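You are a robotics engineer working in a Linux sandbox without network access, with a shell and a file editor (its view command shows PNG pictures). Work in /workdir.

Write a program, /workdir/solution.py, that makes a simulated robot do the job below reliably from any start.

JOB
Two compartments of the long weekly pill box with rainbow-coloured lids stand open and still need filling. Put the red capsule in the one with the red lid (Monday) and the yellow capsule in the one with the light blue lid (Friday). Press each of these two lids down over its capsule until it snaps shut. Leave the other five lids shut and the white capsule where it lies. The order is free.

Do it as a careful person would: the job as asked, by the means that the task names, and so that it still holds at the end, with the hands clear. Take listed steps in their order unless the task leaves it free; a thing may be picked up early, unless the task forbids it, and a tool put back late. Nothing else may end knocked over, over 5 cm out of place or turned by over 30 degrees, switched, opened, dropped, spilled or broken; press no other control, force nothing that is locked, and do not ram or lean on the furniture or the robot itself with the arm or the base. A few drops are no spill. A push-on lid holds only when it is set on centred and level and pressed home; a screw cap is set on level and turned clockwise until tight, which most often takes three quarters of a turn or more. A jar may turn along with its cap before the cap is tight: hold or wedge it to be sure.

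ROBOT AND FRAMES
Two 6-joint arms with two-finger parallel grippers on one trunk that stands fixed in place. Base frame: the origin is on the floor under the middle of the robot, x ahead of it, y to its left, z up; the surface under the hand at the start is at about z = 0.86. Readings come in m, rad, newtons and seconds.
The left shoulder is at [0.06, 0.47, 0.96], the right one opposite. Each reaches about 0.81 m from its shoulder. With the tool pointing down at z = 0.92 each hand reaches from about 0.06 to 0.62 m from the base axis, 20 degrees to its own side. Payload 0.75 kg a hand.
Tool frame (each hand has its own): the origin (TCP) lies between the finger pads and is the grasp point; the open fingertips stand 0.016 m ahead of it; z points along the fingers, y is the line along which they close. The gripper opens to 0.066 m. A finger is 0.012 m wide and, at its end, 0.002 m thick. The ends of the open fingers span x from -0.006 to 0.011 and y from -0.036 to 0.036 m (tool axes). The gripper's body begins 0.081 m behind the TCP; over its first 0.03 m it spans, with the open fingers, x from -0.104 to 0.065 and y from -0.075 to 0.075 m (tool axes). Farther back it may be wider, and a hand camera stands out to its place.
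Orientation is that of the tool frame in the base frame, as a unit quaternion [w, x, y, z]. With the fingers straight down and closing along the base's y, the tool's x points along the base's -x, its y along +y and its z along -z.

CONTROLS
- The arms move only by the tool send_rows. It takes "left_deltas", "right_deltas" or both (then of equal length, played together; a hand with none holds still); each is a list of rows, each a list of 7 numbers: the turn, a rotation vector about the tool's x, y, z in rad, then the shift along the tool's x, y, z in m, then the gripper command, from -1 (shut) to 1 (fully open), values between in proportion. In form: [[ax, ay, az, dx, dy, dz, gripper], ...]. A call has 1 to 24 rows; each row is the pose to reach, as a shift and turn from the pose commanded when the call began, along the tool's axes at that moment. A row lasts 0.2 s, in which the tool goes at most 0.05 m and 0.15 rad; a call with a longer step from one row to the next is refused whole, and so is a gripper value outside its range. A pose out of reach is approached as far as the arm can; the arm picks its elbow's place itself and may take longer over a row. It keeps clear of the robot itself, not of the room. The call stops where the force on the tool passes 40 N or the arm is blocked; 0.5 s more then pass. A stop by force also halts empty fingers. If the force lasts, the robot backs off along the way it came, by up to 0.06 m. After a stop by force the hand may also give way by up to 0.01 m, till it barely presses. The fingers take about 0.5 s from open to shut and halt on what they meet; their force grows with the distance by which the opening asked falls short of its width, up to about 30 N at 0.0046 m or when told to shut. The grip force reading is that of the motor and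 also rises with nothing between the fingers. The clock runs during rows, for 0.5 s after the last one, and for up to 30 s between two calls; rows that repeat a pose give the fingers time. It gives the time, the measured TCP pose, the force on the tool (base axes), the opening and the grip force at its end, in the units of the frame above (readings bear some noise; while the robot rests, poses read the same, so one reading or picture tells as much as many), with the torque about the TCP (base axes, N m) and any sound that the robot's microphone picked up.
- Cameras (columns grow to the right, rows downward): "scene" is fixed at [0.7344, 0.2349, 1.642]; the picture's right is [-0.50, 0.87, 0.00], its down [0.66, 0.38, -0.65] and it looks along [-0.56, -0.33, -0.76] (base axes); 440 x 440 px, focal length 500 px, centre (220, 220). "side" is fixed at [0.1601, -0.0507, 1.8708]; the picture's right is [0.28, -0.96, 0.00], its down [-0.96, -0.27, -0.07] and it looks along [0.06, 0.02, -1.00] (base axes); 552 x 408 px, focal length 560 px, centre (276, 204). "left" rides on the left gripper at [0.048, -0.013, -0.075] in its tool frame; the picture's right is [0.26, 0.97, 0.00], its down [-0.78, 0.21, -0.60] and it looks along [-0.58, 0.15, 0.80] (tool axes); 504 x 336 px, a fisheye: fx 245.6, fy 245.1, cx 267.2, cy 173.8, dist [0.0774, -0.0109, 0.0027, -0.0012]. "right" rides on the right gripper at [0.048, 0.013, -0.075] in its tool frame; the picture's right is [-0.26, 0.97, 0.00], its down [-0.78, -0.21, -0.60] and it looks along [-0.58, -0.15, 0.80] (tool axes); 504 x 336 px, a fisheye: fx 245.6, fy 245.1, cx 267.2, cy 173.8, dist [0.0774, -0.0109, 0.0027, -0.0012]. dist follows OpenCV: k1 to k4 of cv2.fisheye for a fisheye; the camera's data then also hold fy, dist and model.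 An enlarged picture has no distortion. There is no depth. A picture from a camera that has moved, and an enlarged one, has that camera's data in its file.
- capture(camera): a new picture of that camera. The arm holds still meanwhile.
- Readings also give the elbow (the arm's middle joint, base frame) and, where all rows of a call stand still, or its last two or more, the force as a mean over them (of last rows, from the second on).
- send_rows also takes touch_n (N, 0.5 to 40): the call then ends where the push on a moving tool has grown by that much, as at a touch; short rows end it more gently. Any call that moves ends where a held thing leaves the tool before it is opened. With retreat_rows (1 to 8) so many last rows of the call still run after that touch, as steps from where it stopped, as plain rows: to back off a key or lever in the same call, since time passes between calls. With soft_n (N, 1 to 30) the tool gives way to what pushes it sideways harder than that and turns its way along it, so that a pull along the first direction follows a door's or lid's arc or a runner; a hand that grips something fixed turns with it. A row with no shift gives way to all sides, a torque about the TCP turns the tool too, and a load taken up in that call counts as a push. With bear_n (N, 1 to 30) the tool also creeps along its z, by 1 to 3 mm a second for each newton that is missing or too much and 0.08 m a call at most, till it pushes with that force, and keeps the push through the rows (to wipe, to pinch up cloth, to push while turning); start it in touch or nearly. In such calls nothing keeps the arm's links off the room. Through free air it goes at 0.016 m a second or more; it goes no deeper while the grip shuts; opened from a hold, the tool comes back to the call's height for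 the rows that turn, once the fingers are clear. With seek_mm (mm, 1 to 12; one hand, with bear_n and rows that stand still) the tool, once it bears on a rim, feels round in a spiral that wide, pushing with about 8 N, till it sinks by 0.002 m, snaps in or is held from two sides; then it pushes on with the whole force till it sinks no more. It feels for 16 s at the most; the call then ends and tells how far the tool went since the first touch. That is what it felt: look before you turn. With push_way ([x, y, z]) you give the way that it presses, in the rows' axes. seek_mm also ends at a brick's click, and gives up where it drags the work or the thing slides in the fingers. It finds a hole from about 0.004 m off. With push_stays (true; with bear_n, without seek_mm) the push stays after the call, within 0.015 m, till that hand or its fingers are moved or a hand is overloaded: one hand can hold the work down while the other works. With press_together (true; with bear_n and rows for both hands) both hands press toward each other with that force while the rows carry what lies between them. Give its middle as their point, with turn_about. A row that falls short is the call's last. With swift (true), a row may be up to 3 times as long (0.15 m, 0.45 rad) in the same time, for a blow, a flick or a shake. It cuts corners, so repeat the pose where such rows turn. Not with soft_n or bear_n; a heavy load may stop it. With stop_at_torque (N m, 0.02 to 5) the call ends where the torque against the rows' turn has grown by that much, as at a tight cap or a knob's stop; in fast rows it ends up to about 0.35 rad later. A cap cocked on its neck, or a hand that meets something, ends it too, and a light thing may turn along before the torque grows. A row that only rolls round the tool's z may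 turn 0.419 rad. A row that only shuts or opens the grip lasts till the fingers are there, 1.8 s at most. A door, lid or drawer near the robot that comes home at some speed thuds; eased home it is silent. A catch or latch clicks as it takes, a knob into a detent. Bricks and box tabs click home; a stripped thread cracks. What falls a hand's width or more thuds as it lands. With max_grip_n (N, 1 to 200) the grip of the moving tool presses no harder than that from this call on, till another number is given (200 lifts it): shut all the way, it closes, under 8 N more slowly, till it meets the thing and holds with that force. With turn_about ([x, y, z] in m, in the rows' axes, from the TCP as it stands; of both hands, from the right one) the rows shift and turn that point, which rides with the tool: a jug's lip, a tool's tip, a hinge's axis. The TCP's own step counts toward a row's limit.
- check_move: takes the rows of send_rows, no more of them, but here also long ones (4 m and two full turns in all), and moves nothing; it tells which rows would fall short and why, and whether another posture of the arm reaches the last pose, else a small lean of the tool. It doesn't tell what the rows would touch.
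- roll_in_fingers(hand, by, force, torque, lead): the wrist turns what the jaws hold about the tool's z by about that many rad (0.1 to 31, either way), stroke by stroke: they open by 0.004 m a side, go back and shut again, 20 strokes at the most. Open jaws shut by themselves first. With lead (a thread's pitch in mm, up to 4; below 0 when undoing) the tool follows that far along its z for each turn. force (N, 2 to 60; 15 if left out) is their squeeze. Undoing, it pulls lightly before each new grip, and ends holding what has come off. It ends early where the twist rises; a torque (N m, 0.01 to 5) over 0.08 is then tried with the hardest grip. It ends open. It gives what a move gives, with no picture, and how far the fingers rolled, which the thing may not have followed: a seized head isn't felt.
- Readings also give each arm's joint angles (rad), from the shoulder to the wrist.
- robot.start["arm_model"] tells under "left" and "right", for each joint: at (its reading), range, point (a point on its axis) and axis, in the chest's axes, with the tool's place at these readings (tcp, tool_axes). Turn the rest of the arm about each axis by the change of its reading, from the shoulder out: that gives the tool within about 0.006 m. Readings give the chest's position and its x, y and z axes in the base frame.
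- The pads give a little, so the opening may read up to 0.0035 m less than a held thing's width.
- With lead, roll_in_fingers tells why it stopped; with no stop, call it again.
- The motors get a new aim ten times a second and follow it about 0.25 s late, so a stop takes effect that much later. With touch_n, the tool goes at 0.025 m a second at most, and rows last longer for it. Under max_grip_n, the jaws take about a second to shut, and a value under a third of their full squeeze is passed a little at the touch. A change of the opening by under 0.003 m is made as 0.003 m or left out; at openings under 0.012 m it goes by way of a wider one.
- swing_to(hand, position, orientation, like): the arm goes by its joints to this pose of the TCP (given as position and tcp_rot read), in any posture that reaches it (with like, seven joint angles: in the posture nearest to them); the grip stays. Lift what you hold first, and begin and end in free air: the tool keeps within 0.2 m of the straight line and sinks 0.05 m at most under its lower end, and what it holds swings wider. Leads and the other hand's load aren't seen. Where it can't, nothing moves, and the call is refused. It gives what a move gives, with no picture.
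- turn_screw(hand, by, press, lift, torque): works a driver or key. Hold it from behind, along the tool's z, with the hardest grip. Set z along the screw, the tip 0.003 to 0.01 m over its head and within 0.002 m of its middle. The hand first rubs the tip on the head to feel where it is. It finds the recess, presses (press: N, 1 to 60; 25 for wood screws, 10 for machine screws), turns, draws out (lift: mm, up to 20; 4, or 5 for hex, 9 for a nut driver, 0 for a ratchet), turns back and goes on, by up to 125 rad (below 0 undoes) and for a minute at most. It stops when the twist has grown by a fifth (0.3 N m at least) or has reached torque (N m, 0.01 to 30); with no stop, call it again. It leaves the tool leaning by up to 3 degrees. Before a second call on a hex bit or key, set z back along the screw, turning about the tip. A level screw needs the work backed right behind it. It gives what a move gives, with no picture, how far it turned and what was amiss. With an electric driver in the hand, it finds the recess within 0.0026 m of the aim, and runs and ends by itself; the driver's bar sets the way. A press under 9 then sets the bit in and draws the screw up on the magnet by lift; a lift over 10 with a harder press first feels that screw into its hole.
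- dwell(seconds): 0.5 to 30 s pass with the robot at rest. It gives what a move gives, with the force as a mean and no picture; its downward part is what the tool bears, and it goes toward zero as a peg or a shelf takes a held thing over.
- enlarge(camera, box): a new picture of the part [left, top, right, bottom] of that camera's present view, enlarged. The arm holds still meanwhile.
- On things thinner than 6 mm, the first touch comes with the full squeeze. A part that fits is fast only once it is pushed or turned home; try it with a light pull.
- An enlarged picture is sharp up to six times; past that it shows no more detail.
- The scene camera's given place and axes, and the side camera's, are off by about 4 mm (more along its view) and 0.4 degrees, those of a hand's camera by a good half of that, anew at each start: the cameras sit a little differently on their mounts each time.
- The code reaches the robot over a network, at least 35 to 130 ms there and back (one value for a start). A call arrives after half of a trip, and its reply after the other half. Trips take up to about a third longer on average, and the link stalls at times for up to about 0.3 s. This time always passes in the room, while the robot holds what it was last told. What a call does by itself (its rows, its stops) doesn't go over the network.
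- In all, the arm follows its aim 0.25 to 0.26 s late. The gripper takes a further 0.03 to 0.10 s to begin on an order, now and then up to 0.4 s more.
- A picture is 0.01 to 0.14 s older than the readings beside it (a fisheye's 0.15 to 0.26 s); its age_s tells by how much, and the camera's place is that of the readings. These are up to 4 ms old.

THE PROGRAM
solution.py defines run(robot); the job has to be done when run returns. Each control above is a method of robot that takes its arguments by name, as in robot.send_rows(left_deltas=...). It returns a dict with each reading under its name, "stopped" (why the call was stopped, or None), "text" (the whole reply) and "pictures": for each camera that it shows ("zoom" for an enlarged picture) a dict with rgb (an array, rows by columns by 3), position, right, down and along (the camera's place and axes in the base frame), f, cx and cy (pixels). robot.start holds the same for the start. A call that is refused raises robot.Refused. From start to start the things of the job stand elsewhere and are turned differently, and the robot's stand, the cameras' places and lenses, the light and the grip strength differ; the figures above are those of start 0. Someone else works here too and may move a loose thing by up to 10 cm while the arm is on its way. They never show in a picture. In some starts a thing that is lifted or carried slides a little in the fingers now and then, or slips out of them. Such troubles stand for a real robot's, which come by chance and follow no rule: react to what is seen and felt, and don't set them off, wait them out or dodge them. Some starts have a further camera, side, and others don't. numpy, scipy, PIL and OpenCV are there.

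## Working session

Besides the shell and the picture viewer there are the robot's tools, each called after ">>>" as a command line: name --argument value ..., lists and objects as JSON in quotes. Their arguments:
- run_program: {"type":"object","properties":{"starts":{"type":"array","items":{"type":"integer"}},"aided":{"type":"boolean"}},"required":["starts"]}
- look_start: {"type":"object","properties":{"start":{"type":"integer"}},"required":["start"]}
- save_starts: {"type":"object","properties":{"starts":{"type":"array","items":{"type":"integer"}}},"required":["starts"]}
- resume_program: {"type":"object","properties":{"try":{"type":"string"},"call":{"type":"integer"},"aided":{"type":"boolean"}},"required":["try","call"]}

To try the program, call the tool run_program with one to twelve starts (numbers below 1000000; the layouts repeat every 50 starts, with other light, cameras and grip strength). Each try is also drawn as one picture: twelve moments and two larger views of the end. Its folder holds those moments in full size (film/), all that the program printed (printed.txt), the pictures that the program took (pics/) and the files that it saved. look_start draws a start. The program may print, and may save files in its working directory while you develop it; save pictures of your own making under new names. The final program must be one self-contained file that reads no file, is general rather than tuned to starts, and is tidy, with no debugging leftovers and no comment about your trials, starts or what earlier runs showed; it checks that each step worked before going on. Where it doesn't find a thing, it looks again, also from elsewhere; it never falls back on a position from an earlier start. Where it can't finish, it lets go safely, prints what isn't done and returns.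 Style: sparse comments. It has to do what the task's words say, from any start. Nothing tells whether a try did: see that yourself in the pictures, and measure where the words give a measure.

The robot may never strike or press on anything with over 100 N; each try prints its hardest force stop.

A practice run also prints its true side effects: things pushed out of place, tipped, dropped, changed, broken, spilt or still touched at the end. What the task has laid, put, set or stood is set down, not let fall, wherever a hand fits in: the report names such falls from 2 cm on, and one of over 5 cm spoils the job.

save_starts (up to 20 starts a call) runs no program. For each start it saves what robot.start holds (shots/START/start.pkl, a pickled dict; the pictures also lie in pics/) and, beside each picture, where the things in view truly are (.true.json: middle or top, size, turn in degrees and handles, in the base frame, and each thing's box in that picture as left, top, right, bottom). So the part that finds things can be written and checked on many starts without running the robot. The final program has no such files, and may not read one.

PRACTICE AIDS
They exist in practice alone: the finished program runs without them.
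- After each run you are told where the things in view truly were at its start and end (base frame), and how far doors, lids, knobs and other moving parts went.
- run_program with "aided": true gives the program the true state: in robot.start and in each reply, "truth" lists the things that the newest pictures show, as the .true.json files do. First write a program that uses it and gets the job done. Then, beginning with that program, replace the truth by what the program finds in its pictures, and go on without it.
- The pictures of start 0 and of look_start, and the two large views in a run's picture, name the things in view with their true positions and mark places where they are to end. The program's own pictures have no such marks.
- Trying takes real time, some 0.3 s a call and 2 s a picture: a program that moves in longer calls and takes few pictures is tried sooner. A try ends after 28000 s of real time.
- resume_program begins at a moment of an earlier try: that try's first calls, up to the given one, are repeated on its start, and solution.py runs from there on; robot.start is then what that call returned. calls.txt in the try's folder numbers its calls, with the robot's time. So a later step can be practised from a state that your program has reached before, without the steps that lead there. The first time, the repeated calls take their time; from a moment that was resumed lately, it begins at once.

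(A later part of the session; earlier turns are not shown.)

```bash
cd /workdir; ls; ls dev dev/src runs; cat dev/src/a_see.py
```

```text
dev
pics
runs
shots
solution.py
start0
dev:
an1.py
an2.py
an3.py
col.py
exp_head.py
fing.py
geo.pkl
geo.py
hands0.png
kin.py
lay.py
m.png
mean_left.png
mean_right.png
mont.py
scenes0.png
scenes1.png
scenes2.png
scenes3.png
sides0.png
src
t_see.py
tips.png
tips.py
util.py

dev/src:
a_see.py

runs:
003_start0
004_start0
004_start2
005_start2
"""Put two capsules into a weekly pill box and snap their lids shut."""
from collections import namedtuple
from itertools import combinations, product

import cv2
import numpy as np
from scipy.optimize import least_squares
from scipy.spatial.transform import Rotation

COUNTER = 0.86
UP = np.array([0.0, 0.0, 1.0])
TIP = np.array([0.003, 0.0, 0.016])  # middle of the fingertips, tool axes
FULL_OPENING = 0.066

# Box axes: x along the week, y toward the hinges, z up from the counter.
PITCH = 0.030
RIM, LID_TOP = 0.022, 0.024
HINGE = np.array([0.0, 0.0205, 0.023])
LID_SIZE = np.array([[-0.0138, 0.001], [0.0138, 0.0467]])
LID_HUES = np.array([4, 31, 54, 105, 199, 232, 275])
FILLED_DAYS = (1, 2, 3, 5, 6)
CAPSULE_LENGTH, CAPSULE_RADIUS = 0.0187, 0.0037

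Dose = namedtuple("Dose", "colour hue name day")
DOSES = (Dose("red", 4, "Monday", 0), Dose("yellow", 46, "Friday", 4))
Capsule = namedtuple("Capsule", "centre yaw length quality")


class Trouble(Exception):
    pass


def norm(vectors):
    return np.linalg.norm(vectors, axis=-1)


def turn(vector):
    return cv2.Rodrigues(np.asarray(vector, float))[0]


def turn_vector(matrix):
    return Rotation.from_matrix(matrix).as_rotvec()


def heading(vector):
    return np.arctan2(vector[1], vector[0])


def wrap(angle, period=2 * np.pi):
    return (angle + period / 2) % period - period / 2


def grid(*axes):
    return np.array(list(product(*axes)), float)


# ---------------------------------------------------------------- seeing

class View:
    """A picture, white-balanced on the counter, with its camera."""

    def __init__(self, picture, origin=None, axes=None):
        self.origin = np.array(picture["position"]) if origin is None else origin
        self.axes = np.array([picture[k] for k in ("right", "down", "along")]) if axes is None else axes
        self.focal = np.array([picture["f"], picture.get("fy", picture["f"])])
        self.middle = np.array([picture["cx"], picture["cy"]]) - 0.5
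        self.dist = picture["dist"] if picture.get("model") == "fisheye" else None
        rgb = picture["rgb"].astype(np.float32) / 255
        some = rgb[::3, ::3].reshape(-1, 3)
        grey = some[(some.min(1) > 0.6 * some.max(1)) & (some.max(1) < 0.98)]
        if len(grey) > 200:
            bright = grey[grey.max(1) >= np.percentile(grey.max(1), 65)]
            rgb /= np.median(bright / bright.mean(1, keepdims=True), axis=0)
        self.hue, self.saturation, self.value = cv2.split(cv2.cvtColor(rgb, cv2.COLOR_RGB2HSV))
        red, green, blue = cv2.split(rgb)
        self.chroma = np.dstack([red - (green + blue) / 2, 0.866 * (green - blue)])

    def bend(self, angle):
        return 1 + np.polyval([*self.dist[::-1], 0], angle ** 2)

    def project(self, points):
        local = (points - self.origin) @ self.axes.T
        if self.dist is None:
            scale = 1 / np.maximum(local[..., 2], 1e-3)
        else:
            radius = norm(local[..., :2]) + 1e-12
            angle = np.minimum(np.arctan2(radius, local[..., 2]), 1.6)
            scale = angle * self.bend(angle) / radius
        return local[..., :2] * scale[..., None] * self.focal + self.middle

    def rays(self, pixels):
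        flat = (pixels - self.middle) / self.focal
        depth = np.ones(flat.shape[:-1])
        if self.dist is not None:
            angle = radius = norm(flat) + 1e-12
            for _ in range(8):
                angle = radius / self.bend(angle)
            depth = radius / np.tan(angle)
        return np.concatenate([flat, depth[..., None]], axis=-1) @ self.axes

    def on_level(self, pixels, z):
        rays = self.rays(pixels)
        return self.origin + rays * ((z - self.origin[2]) / np.minimum(rays[..., 2:], -1e-3))

    def pixels_per_metre(self, point):
        return self.focal[0] / norm(point - self.origin)

    def sample(self, image, pixels, smooth=True):
        flat = pixels.reshape(-1, pixels.shape[-2], 2).astype(np.float32)
        values = cv2.remap(image, flat, None, cv2.INTER_LINEAR if smooth else cv2.INTER_NEAREST)
        return values.reshape(pixels.shape[:-1] + image.shape[2:])

    def inside(self, pixels, margin=4):
        return np.all((pixels > margin) & (pixels < np.array(self.value.shape[::-1]) - 1 - margin), axis=-1)

    def tinted(self, hue, saturation=0.2, spread=11):
        return (np.abs(wrap(self.hue - hue, 360)) < spread) & (self.saturation > saturation) & (self.value > 0.1)

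    def lid_mask(self, day):
        warm = day < 3
        return self.tinted(LID_HUES[day], 0.33 if warm else 0.17, 11 if warm else 17)


def blobs(mask, least):
    count, labels, stats, _ = cv2.connectedComponentsWithStats(mask.astype(np.uint8))
    for label in range(1, count):
        left, top, width, height, area = stats[label]
        if area >= least:
            rows, columns = np.nonzero(labels[top:top + height, left:left + width] == label)
            yield np.column_stack([columns + left, rows + top]).astype(float)


def find_edges(view, points, along, inward, reach, strength):
    """Look across model edges for the steepest fall of strength(pixels)."""
    start = view.project(points)
    tangent = view.project(points + 0.001 * along) - start
    normal = tangent[:, ::-1] * [1, -1] / norm(tangent)[:, None]
    normal *= np.sign(np.sum(normal * (start - view.project(points + inward)), axis=1))[:, None]
    reach = np.ceil(reach)
    steps = np.arange(-reach - 1, reach + 1.1, 0.5)
    profile = strength(start[:, None] + normal[:, None] * steps[:, None])
    fall, steps = profile[:, :-4] - profile[:, 4:], steps[2:-2]
    best = np.clip(np.argmax(fall * (1 - 0.5 * (steps / reach) ** 2), axis=1), 1, len(steps) - 2)
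    before, peak, after = (fall[np.arange(len(best)), best + k] for k in (-1, 0, 1))
    shift = 0.25 * (before - after) / np.minimum(before - 2 * peak + after, -1e-6)
    return start + normal * (steps[best] + np.clip(shift, -0.5, 0.5))[:, None], normal, peak


def fit_edges(view, points, pixels, normals, pivot, motion, spread, tolerance):
    """Robustly fit a small turn about pivot and a shift that lay the points on their edges."""
    def misses(scaled):
        moved = (points - pivot) @ turn(scaled[:3] * spread[:3]).T + pivot + scaled[3:] * spread[3:]
        return np.r_[np.sum((view.project(moved) - pixels) * normals, axis=1) / tolerance, scaled]

    def loss(squares):
        cauchy = np.array([np.log1p(squares), 1 / (1 + squares), -1 / (1 + squares) ** 2])
        cauchy[:, -6:] = squares[-6:], np.ones(6), np.zeros(6)
        return cauchy

    fit = least_squares(misses, motion / spread, loss=loss, max_nfev=25)
    return fit.x * spread, np.abs(fit.fun[:-6]) * tolerance


def finger_outline(opening):
    """Points on the fingers' visible edges, with each edge's direction and its way inward."""
    points, along, inward = [], [], []
    for side in (-1, 1):
        for start, way, lengths in (([-0.0015, 0, 0.016], [-0.33, 0.082, -1], np.linspace(0.003, 0.026, 10)),
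                                    ([-0.0015, 0, 0.016], [1, 0, 0], np.linspace(0.0025, 0.0075, 6)),
                                    ([0.0083, 0.0018, 0.016], [0.214, 0.393, -1], np.linspace(0.003, 0.026, 10))):
            for length in lengths:
                point = np.add(start, np.multiply(way, length)) + [0, opening / 2, 0]
                points.append(point * [1, side, 1])
                along.append(np.multiply(way, [1, side, 1]))
                inward.append((np.array([0.003, opening / 2 + 0.003, 0.005]) - point) * [1, side, 1])
    return np.array(points), np.array(along), np.array(inward)


def camera_on_fingers(view, opening):
    """The true place and axes of a hand camera (view in tool axes), from the fingers' outline."""
    points, along, inward = finger_outline(opening)
    spread, motion = np.array([0.005] * 3 + [0.003] * 3), np.zeros(6)
    for reach in (13, 9, 5, 3):
        moved = (points - view.origin) @ turn(motion[:3]).T + view.origin + motion[3:]
        pixels, normals, contrast = find_edges(view, moved, along, inward, reach,
                                               lambda at: -np.minimum(view.sample(view.value, at), 0.6))
        good = contrast > 0.06
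        motion, misses = fit_edges(view, points[good], pixels[good], normals[good], view.origin,
                                   motion, spread, max(reach / 4, 0.8))
    if np.sum(misses < 1) < 36:
        return None
    return view.origin - turn(motion[:3]).T @ motion[3:], view.axes @ turn(motion[:3])


class Box:
    def __init__(self, origin, axes, support=0):
        self.origin, self.axes, self.support = origin, axes, support
        self.yaw = heading(axes[:, 0])

    def place(self, points, day=3):
        return (np.asarray(points) + [(day - 3) * PITCH, 0, 0]) @ self.axes.T + self.origin

    def local(self, points, day=3):
        return (points - self.origin) @ self.axes - [(day - 3) * PITCH, 0, 0]


def on_lid(spots, angle=0.0):
    """Spots (across, out from the hinge) of a lid's top face, in its compartment's axes."""
    spots = np.asarray(spots, float)
    axes = np.array([[1, 0, 0], [0, -np.cos(angle), np.sin(angle)]])
    return HINGE + spots @ axes + 0.0008 * np.array([0, np.sin(angle), np.cos(angle)])


LID_SPOTS = grid(np.linspace(-0.012, 0.012, 5), np.linspace(0.003, 0.045, 8))


def spot_box(view):
    """A rough level pose of the box, from the colours of the five shut lids."""
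    level = COUNTER + LID_TOP
    labels = np.zeros(view.value.shape, np.uint8)
    labels[view.value > 0.22] = 9
    patches = []
    for day in FILLED_DAYS:
        mask = view.lid_mask(day)
        labels[mask] = day
        for pixels in blobs(mask, 15):
            spots = view.on_level(pixels[::1 + len(pixels) // 300], level)
            centre = spots.mean(0)
            if 0.1 < centre[0] < 0.62 and abs(centre[1]) < 0.55 and 0.004 < norm(spots.std(0)) < 0.03:
                patches.append((day, centre))
    poses = []
    for (first, here), (second, there) in combinations(patches, 2):
        gap = (second - first) * PITCH
        if gap and abs(norm(there - here) - gap) < 0.01 + 0.15 * gap:
            yaw = heading(there - here)
            centre = (here + there) / 2 - turn(yaw * UP) @ [((first + second) / 2 - 3) * PITCH, -0.003, 0]
            poses.append([*centre[:2], yaw])
    if not poses:
        return None
    model = np.concatenate([on_lid(LID_SPOTS) + [(day - 3) * PITCH, 0, 0] for day in FILLED_DAYS])
    wanted = np.repeat(FILLED_DAYS, len(LID_SPOTS))

    def scores(tried):
        x, y, yaw = tried.T[..., None]
        flat = (model[:, 0] + 1j * model[:, 1]) * np.exp(1j * yaw) + x + 1j * y
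        pixels = view.project(np.stack([flat.real, flat.imag, np.full(flat.shape, level)], axis=-1))
        seen = view.sample(labels, pixels, smooth=False)
        return np.sum((seen == wanted) - 0.3 * ((seen != wanted) & (seen > 0)), axis=1)

    poses = np.array(poses)
    pose = poses[np.argmax(scores(poses))]
    for step in (0.004, 0.004, 0.004, 0.002, 0.002, 0.002, 0.001, 0.001):
        tried = pose + grid(*[(0, -step, step)] * 3) * [1, 1, 12]
        pose = tried[np.argmax(scores(tried))]
    if scores(pose[None])[0] < 22:
        return None
    return Box(np.array([*pose[:2], COUNTER]), turn(pose[2] * UP))


def lid_outlines():
    points, along, inward, days = [], [], [], []
    for day, axis, end, share in product(FILLED_DAYS, (0, 1), (0, 1), np.linspace(0.1, 0.9, 9)):
        spot = LID_SIZE[0] + share * (LID_SIZE[1] - LID_SIZE[0])
        spot[axis] = LID_SIZE[end, axis]
        points.append(on_lid(spot) + [(day - 3) * PITCH, 0, -0.0003])
        along.append(np.eye(3)[1 - axis])
        inward.append(0.1 * (on_lid(LID_SIZE.mean(0)) - on_lid(spot)))
        days.append(day)
    return np.array(points), np.array(along), np.array(inward), np.array(days)


LID_OUTLINES = lid_outlines()


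def find_box(view, tilt=0.001):
    """The box's pose fitted to its lids' edges; tilt is how far off level the view may be."""
    rough = spot_box(view)
    if rough is None:
        return None
    points, along, inward, days = LID_OUTLINES
    points, along, inward = rough.place(points), along @ rough.axes.T, inward @ rough.axes.T
    tint = np.exp(-1j * np.radians(LID_HUES[days]))[:, None]

    def strength(pixels):
        colour = view.sample(view.chroma, pixels) @ [1, 1j] * tint
        return np.maximum(colour.real - np.maximum(np.abs(colour.imag) - 0.2 * colour.real, 0), 0)

    pivot = points[np.argmin(norm(view.project(points) - view.middle))]
    scale = view.pixels_per_metre(pivot)
    spread, motion = np.array([tilt, tilt, 0.1, 0.01, 0.01, 0.15 * tilt]), np.zeros(6)
    for reach in (0.006, 0.005, 0.004, 0.003, 0.002, 0.0015):
        moved = (points - pivot) @ turn(motion[:3]).T + pivot + motion[3:]
        pixels, normals, contrast = find_edges(view, moved, along, inward, 1.5 + reach * scale, strength)
        within, beyond = (view.sample(view.value, pixels + k * normals) for k in (-3, 4))
        good = (contrast > 0.035) & view.inside(pixels) & (beyond > 0.3 * within)
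        if good.sum() < 25:
            return None
        motion, misses = fit_edges(view, points[good], pixels[good], normals[good], pivot,
                                   motion, spread, max(reach * scale / 4, 0.7))
    support = int(np.sum(misses < 1))
    if support < max(25, 0.5 * good.sum()):
        return None
    spin = turn(motion[:3])
    return Box(spin @ (rough.origin - pivot) + pivot + motion[3:], spin @ rough.axes, support)


def lid_angle(view, box, day):
    """How far a lid stands open, or None if the view doesn't show it."""
    angles = np.radians(np.arange(0, 126, 2))
    pixels = view.project(np.array([box.place(on_lid(LID_SPOTS, angle), day) for angle in angles]))
    mask = view.lid_mask(day)
    share = view.sample(mask.astype(np.float32), pixels).mean(axis=1)
    covered = np.array([cv2.contourArea(cv2.convexHull(outline.astype(np.float32))) for outline in pixels])
    best = np.argmax(share ** 3 * covered ** 0.5)
    return angles[best] if share[best] > 0.6 else None


def find_capsules(view, dose, level=COUNTER + CAPSULE_RADIUS):
    """Capsule-sized blobs of the dose's colour that lie on a bare, pale surface, best first."""
    found = []
    core = view.tinted(dose.hue, 0.5, 12)
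    mask = cv2.morphologyEx(view.tinted(dose.hue, 0.4, 13).astype(np.uint8), cv2.MORPH_CLOSE, np.ones((3, 3)))
    for pixels in blobs(mask, 6):
        columns, rows = pixels.astype(int).T
        if core[rows, columns].mean() < 0.3 or not view.inside(pixels, 1).all():
            continue
        spots = view.on_level(cv2.convexHull(pixels.astype(np.float32))[:, 0].astype(float), level)
        shape = cv2.moments((spots[:, :2] * 1000).astype(np.float32))
        if shape["m00"] < 15:
            continue
        centre = np.array([shape["m10"] / shape["m00"] / 1000, shape["m01"] / shape["m00"] / 1000, level])
        if not (0.15 < centre[0] < 0.66 and abs(centre[1]) < 0.65):
            continue
        sight = centre - view.origin
        slant = CAPSULE_RADIUS * 1000 * sight[:2] / sight[2]
        spread = np.array([[shape["mu20"], shape["mu11"]], [shape["mu11"], shape["mu02"]]]) / shape["m00"]
        way = np.linalg.eigh(spread - 0.27 * np.outer(slant, slant))[1][:, 1]
        blur = 1 / view.pixels_per_metre(centre)
        length, width = np.ptp(spots[:, :2] @ way) + 0.7 * blur, np.ptp(spots[:, :2] @ [-way[1], way[0]]) + 0.7 * blur
        size = max(abs(np.log(length / CAPSULE_LENGTH)), 0.6 * abs(np.log(width / 0.0085)))
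        ring = np.linspace(0, 2 * np.pi, 24, endpoint=False)
        reach = np.max(norm(pixels - pixels.mean(0))) * 1.2 + 3
        around = pixels.mean(0) + reach * np.column_stack([np.cos(ring), np.sin(ring)])
        pale = view.sample(view.saturation, around) < 0.36
        lit = view.sample(view.value, around) > 0.2
        if size < 0.45 and np.mean(pale & lit) > 0.6 and len(pixels) > 0.6 * cv2.contourArea(cv2.convexHull(pixels.astype(np.float32))):
            found.append(Capsule(centre, heading(way), length, (1 - size) * np.mean(pale & lit) ** 2))
    return sorted(found, key=lambda capsule: -capsule.quality)
```

```bash
cd /workdir/dev; cat kin.py util.py exp_head.py mont.py; cat ../solution.py | tail -80
```

```text
import numpy as np
from scipy.spatial.transform import Rotation as Ro
np.set_printoptions(precision=4, suppress=True, linewidth=200)
def rot(v):
    a=np.linalg.norm(v)
    if a<1e-12: return np.eye(3)
    x,y,z=v/a; K=np.array([[0,-z,y],[z,0,-x],[-y,x,0]])
    return np.eye(3)+np.sin(a)*K+(1-np.cos(a))*K@K
def pose(r,h):
    q=r[h+'_tcp_rot']
    return np.array(r[h+'_position']), Ro.from_quat([q[1],q[2],q[3],q[0]]).as_matrix()
IDX=[0,1,3,4,5,6]
class Kin:
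    def __init__(s,start,h):
        m=start['arm_model'][h]; c=np.array(start['chest position'])
        s.at=np.array(m['at'])[IDX]; s.pt=np.array(m['point'])[IDX]+c; s.ax=np.array(m['axis'])[IDX]
        s.ax/=np.linalg.norm(s.ax,axis=1)[:,None]
        s.tcp=np.array(m['tcp'])+c; s.R=Ro.from_matrix(np.array(m['tool_axes']).T).as_matrix(); s.range=np.array(m['range'])[IDX]
    def fk(s,q):
        R=np.eye(3); t=np.zeros(3); ax=[];pt=[]
        for a,p,d in zip(s.ax,s.pt,q-s.at):
            ax.append(R@a); pt.append(R@p+t)
            Q=rot(a*d); t=t+R@(p-Q@p); R=R@Q
        p=R@s.tcp+t; ax=np.array(ax)
        return p,R@s.R,np.vstack([np.cross(ax,p-np.array(pt)).T,ax.T])
    def ik(s,p,R,q):
        q=np.array(q,float)
        for i in range(30):
            a,B,J=s.fk(q); e=np.r_[p-a,Ro.from_matrix(R@B.T).as_rotvec()]
            if np.abs(e).max()<1e-6: break
            q+=np.linalg.solve(J.T@J+1e-7*np.eye(6),J.T@e)
        return q
import pickle, json, glob, numpy as np
def load(s):
    d=pickle.load(open(f'/workdir/shots/{s}/start.pkl','rb'))
    T={}
    for f in glob.glob(f'/workdir/shots/{s}/pics/*.true.json'):
        for t in json.load(open(f))['things']:
            T.setdefault(t['name'],t)
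    return d,T
import numpy as np, time, pickle
from scipy.spatial.transform import Rotation as Ro
np.set_printoptions(precision=4, suppress=True, linewidth=200)

def pose(r,h):
    q=r[h+'_tcp_rot']
    return np.array(r[h+'_position']), Ro.from_quat([q[1],q[2],q[3],q[0]]).as_matrix()
def down(yaw):
    return Ro.from_euler('z',yaw).as_matrix()@np.diag([-1.,1,-1])
class A:
    def __init__(s,robot):
        s.robot=robot; s.r=robot.start; s.g={'left':1,'right':1}
        s.cmd={h:(pose(s.r,h)[0],down(0)) for h in s.g}
        s.log=[dict(kind='start',r={k:v for k,v in s.r.items() if k!='pictures'})]
    def rec(s,kind,h,**kw):
        s.log.append(dict(kind=kind,h=h,cmd=s.cmd[h],r={k:v for k,v in s.r.items() if k!='pictures'},**kw))
    def move(s,h,p,R,g=None,step=0.03,hold=0,**kw):
        p0,R0=s.cmd[h]
        if g is not None: s.g[h]=g
        d=R0.T@(np.array(p)-p0); a=Ro.from_matrix(R0.T@R).as_rotvec()
        n=int(min(24-hold,max(1,np.ceil(np.linalg.norm(d)/step),np.ceil(np.linalg.norm(a)/0.14))))
        rows=[[*(a*k/n),*(d*k/n),s.g[h]] for k in list(range(1,n+1))+[n]*hold]
        s.r=s.robot.send_rows(**{h+'_deltas':[[float(v) for v in r] for r in rows]},**kw)
        s.cmd[h]=(np.array(p),R)
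        s.rec('move',h)
    def dwell(s,h,t):
        s.r=s.robot.dwell(seconds=t); s.rec('dwell',h)
    def pic(s,h,cam,box=None,tag=''):
        r=s.robot.capture(camera=cam) if box is None else s.robot.enlarge(camera=cam,box=box)
        s.rec('pic',h,pic=list(r['pictures'].values())[0],cam=cam,tag=tag,truth=r.get('truth'))
    def save(s):
        pickle.dump(s.log,open('log.pkl','wb'))
import sys, glob
from PIL import Image, ImageDraw
def mont(files,out,cols=4,cell=504):
    rows=(len(files)+cols-1)//cols
    ims=[Image.open(f).convert('RGB') for f in files]
    ims=[i.resize((int(i.width*min(cell/i.width,cell/i.height)),int(i.height*min(cell/i.width,cell/i.height))),Image.LANCZOS) for i in ims]
    ch=max(i.height for i in ims)
    im=Image.new('RGB',(cell*cols,ch*rows))
    for k,(i,f) in enumerate(zip(ims,files)):
        ImageDraw.Draw(i).text((3,3),f.split('/')[-1],fill=(0,255,255))
        im.paste(i,(cell*(k%cols),ch*(k//cols)))
    im.save(out)
if __name__=='__main__':
    mont(sys.argv[3:],'/workdir/dev/m.png',int(sys.argv[1]),int(sys.argv[2]))
import numpy as np, time, pickle
from scipy.spatial.transform import Rotation as Ro
np.set_printoptions(precision=4, suppress=True, linewidth=200)

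def pose(r,h):
    q=r[h+'_tcp_rot']
    return np.array(r[h+'_position']), Ro.from_quat([q[1],q[2],q[3],q[0]]).as_matrix()
def down(yaw):
    return Ro.from_euler('z',yaw).as_matrix()@np.diag([-1.,1,-1])
class A:
    def __init__(s,robot):
        s.robot=robot; s.r=robot.start; s.g={'left':1,'right':1}
        s.cmd={h:(pose(s.r,h)[0],down(0)) for h in s.g}
        s.log=[dict(kind='start',r={k:v for k,v in s.r.items() if k!='pictures'})]
    def rec(s,kind,h,**kw):
        s.log.append(dict(kind=kind,h=h,cmd=s.cmd[h],r={k:v for k,v in s.r.items() if k!='pictures'},**kw))
    def move(s,h,p,R,g=None,step=0.03,hold=0,**kw):
        p0,R0=s.cmd[h]
        if g is not None: s.g[h]=g
        d=R0.T@(np.array(p)-p0); a=Ro.from_matrix(R0.T@R).as_rotvec()
        n=int(min(24-hold,max(1,np.ceil(np.linalg.norm(d)/step),np.ceil(np.linalg.norm(a)/0.14))))
        rows=[[*(a*k/n),*(d*k/n),s.g[h]] for k in list(range(1,n+1))+[n]*hold]
        s.r=s.robot.send_rows(**{h+'_deltas':[[float(v) for v in r] for r in rows]},**kw)
        s.cmd[h]=(np.array(p),R)
        s.rec('move',h)
    def dwell(s,h,t):
        s.r=s.robot.dwell(seconds=t); s.rec('dwell',h)
    def pic(s,h,cam,box=None,tag=''):
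        r=s.robot.capture(camera=cam) if box is None else s.robot.enlarge(camera=cam,box=box)
        s.rec('pic',h,pic=list(r['pictures'].values())[0],cam=cam,tag=tag,truth=r.get('truth'))
    def save(s):
        pickle.dump(s.log,open('log.pkl','wb'))
def run(robot):
    a=A(robot)
    T={t['name']:t for t in robot.start['truth']}
    b=np.array(T['weekly pill box']['centre']); yaw=np.radians(T['weekly pill box']['yaw'])
    h='right'
    a.move('left',[0.25,0.35,1.1],down(0))
    def sw(h,p,R):
        q=Ro.from_matrix(R).as_quat()
        try:
            a.r=robot.swing_to(hand=h,position=[float(v) for v in p],orientation=[float(q[3]),*map(float,q[:3])]); a.cmd[h]=(np.array(p),R); a.rec('swing',h)
            print('swing',np.array(a.r[h+'_position'])-p,a.r['clock'],a.r['text'].splitlines()[-1])
        except Exception as e: print(e)
    sw(h,[0.35,-0.2,1.03],down(0))
    for y,off,z in ((0,[0,0],0.98),(0,[0,0.06],0.96),(0,[0,-0.06],0.96),(1.5,[0,0.05],0.96),(1.5,[0,-0.02],0.96),(2.7,[0,0.03],0.96),(3.1,[0,0.08],0.96),(1.5,[-0.05,0],1.0),(0,[-0.05,0],1.0),(-1.4,[0,0.05],0.96),(-1.4,[0,-0.02],0.96)):
        a.move(h,[b[0]+off[0],b[1]+off[1],z],down(y),g=1)
        a.dwell(h,0.5)
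        a.pic(h,h); a.pic(h,h,[140,0,390,220])
    # finger profile seen by the other hand
    sw(h,[0.33,-0.30,1.05],down(0))
    sw('left',[0.30,0.06,1.00],down(np.pi/2))
    a.move('left',[0.30,0.06,1.00],down(np.pi/2),g=-1)
    Rr=Ro.from_euler('x',0.9).as_matrix()@down(np.pi/2)
    sw(h,[0.30,-0.06,1.02],Rr)
    a.dwell(h,0.5)
    a.pic(h,h); a.pic(h,h,[160,40,380,260])
    a.move('left',[0.30,0.06,1.00],down(0),g=-1)
    a.dwell(h,0.5)
    a.pic(h,h); a.pic(h,h,[160,40,380,260])
    a.save()
```

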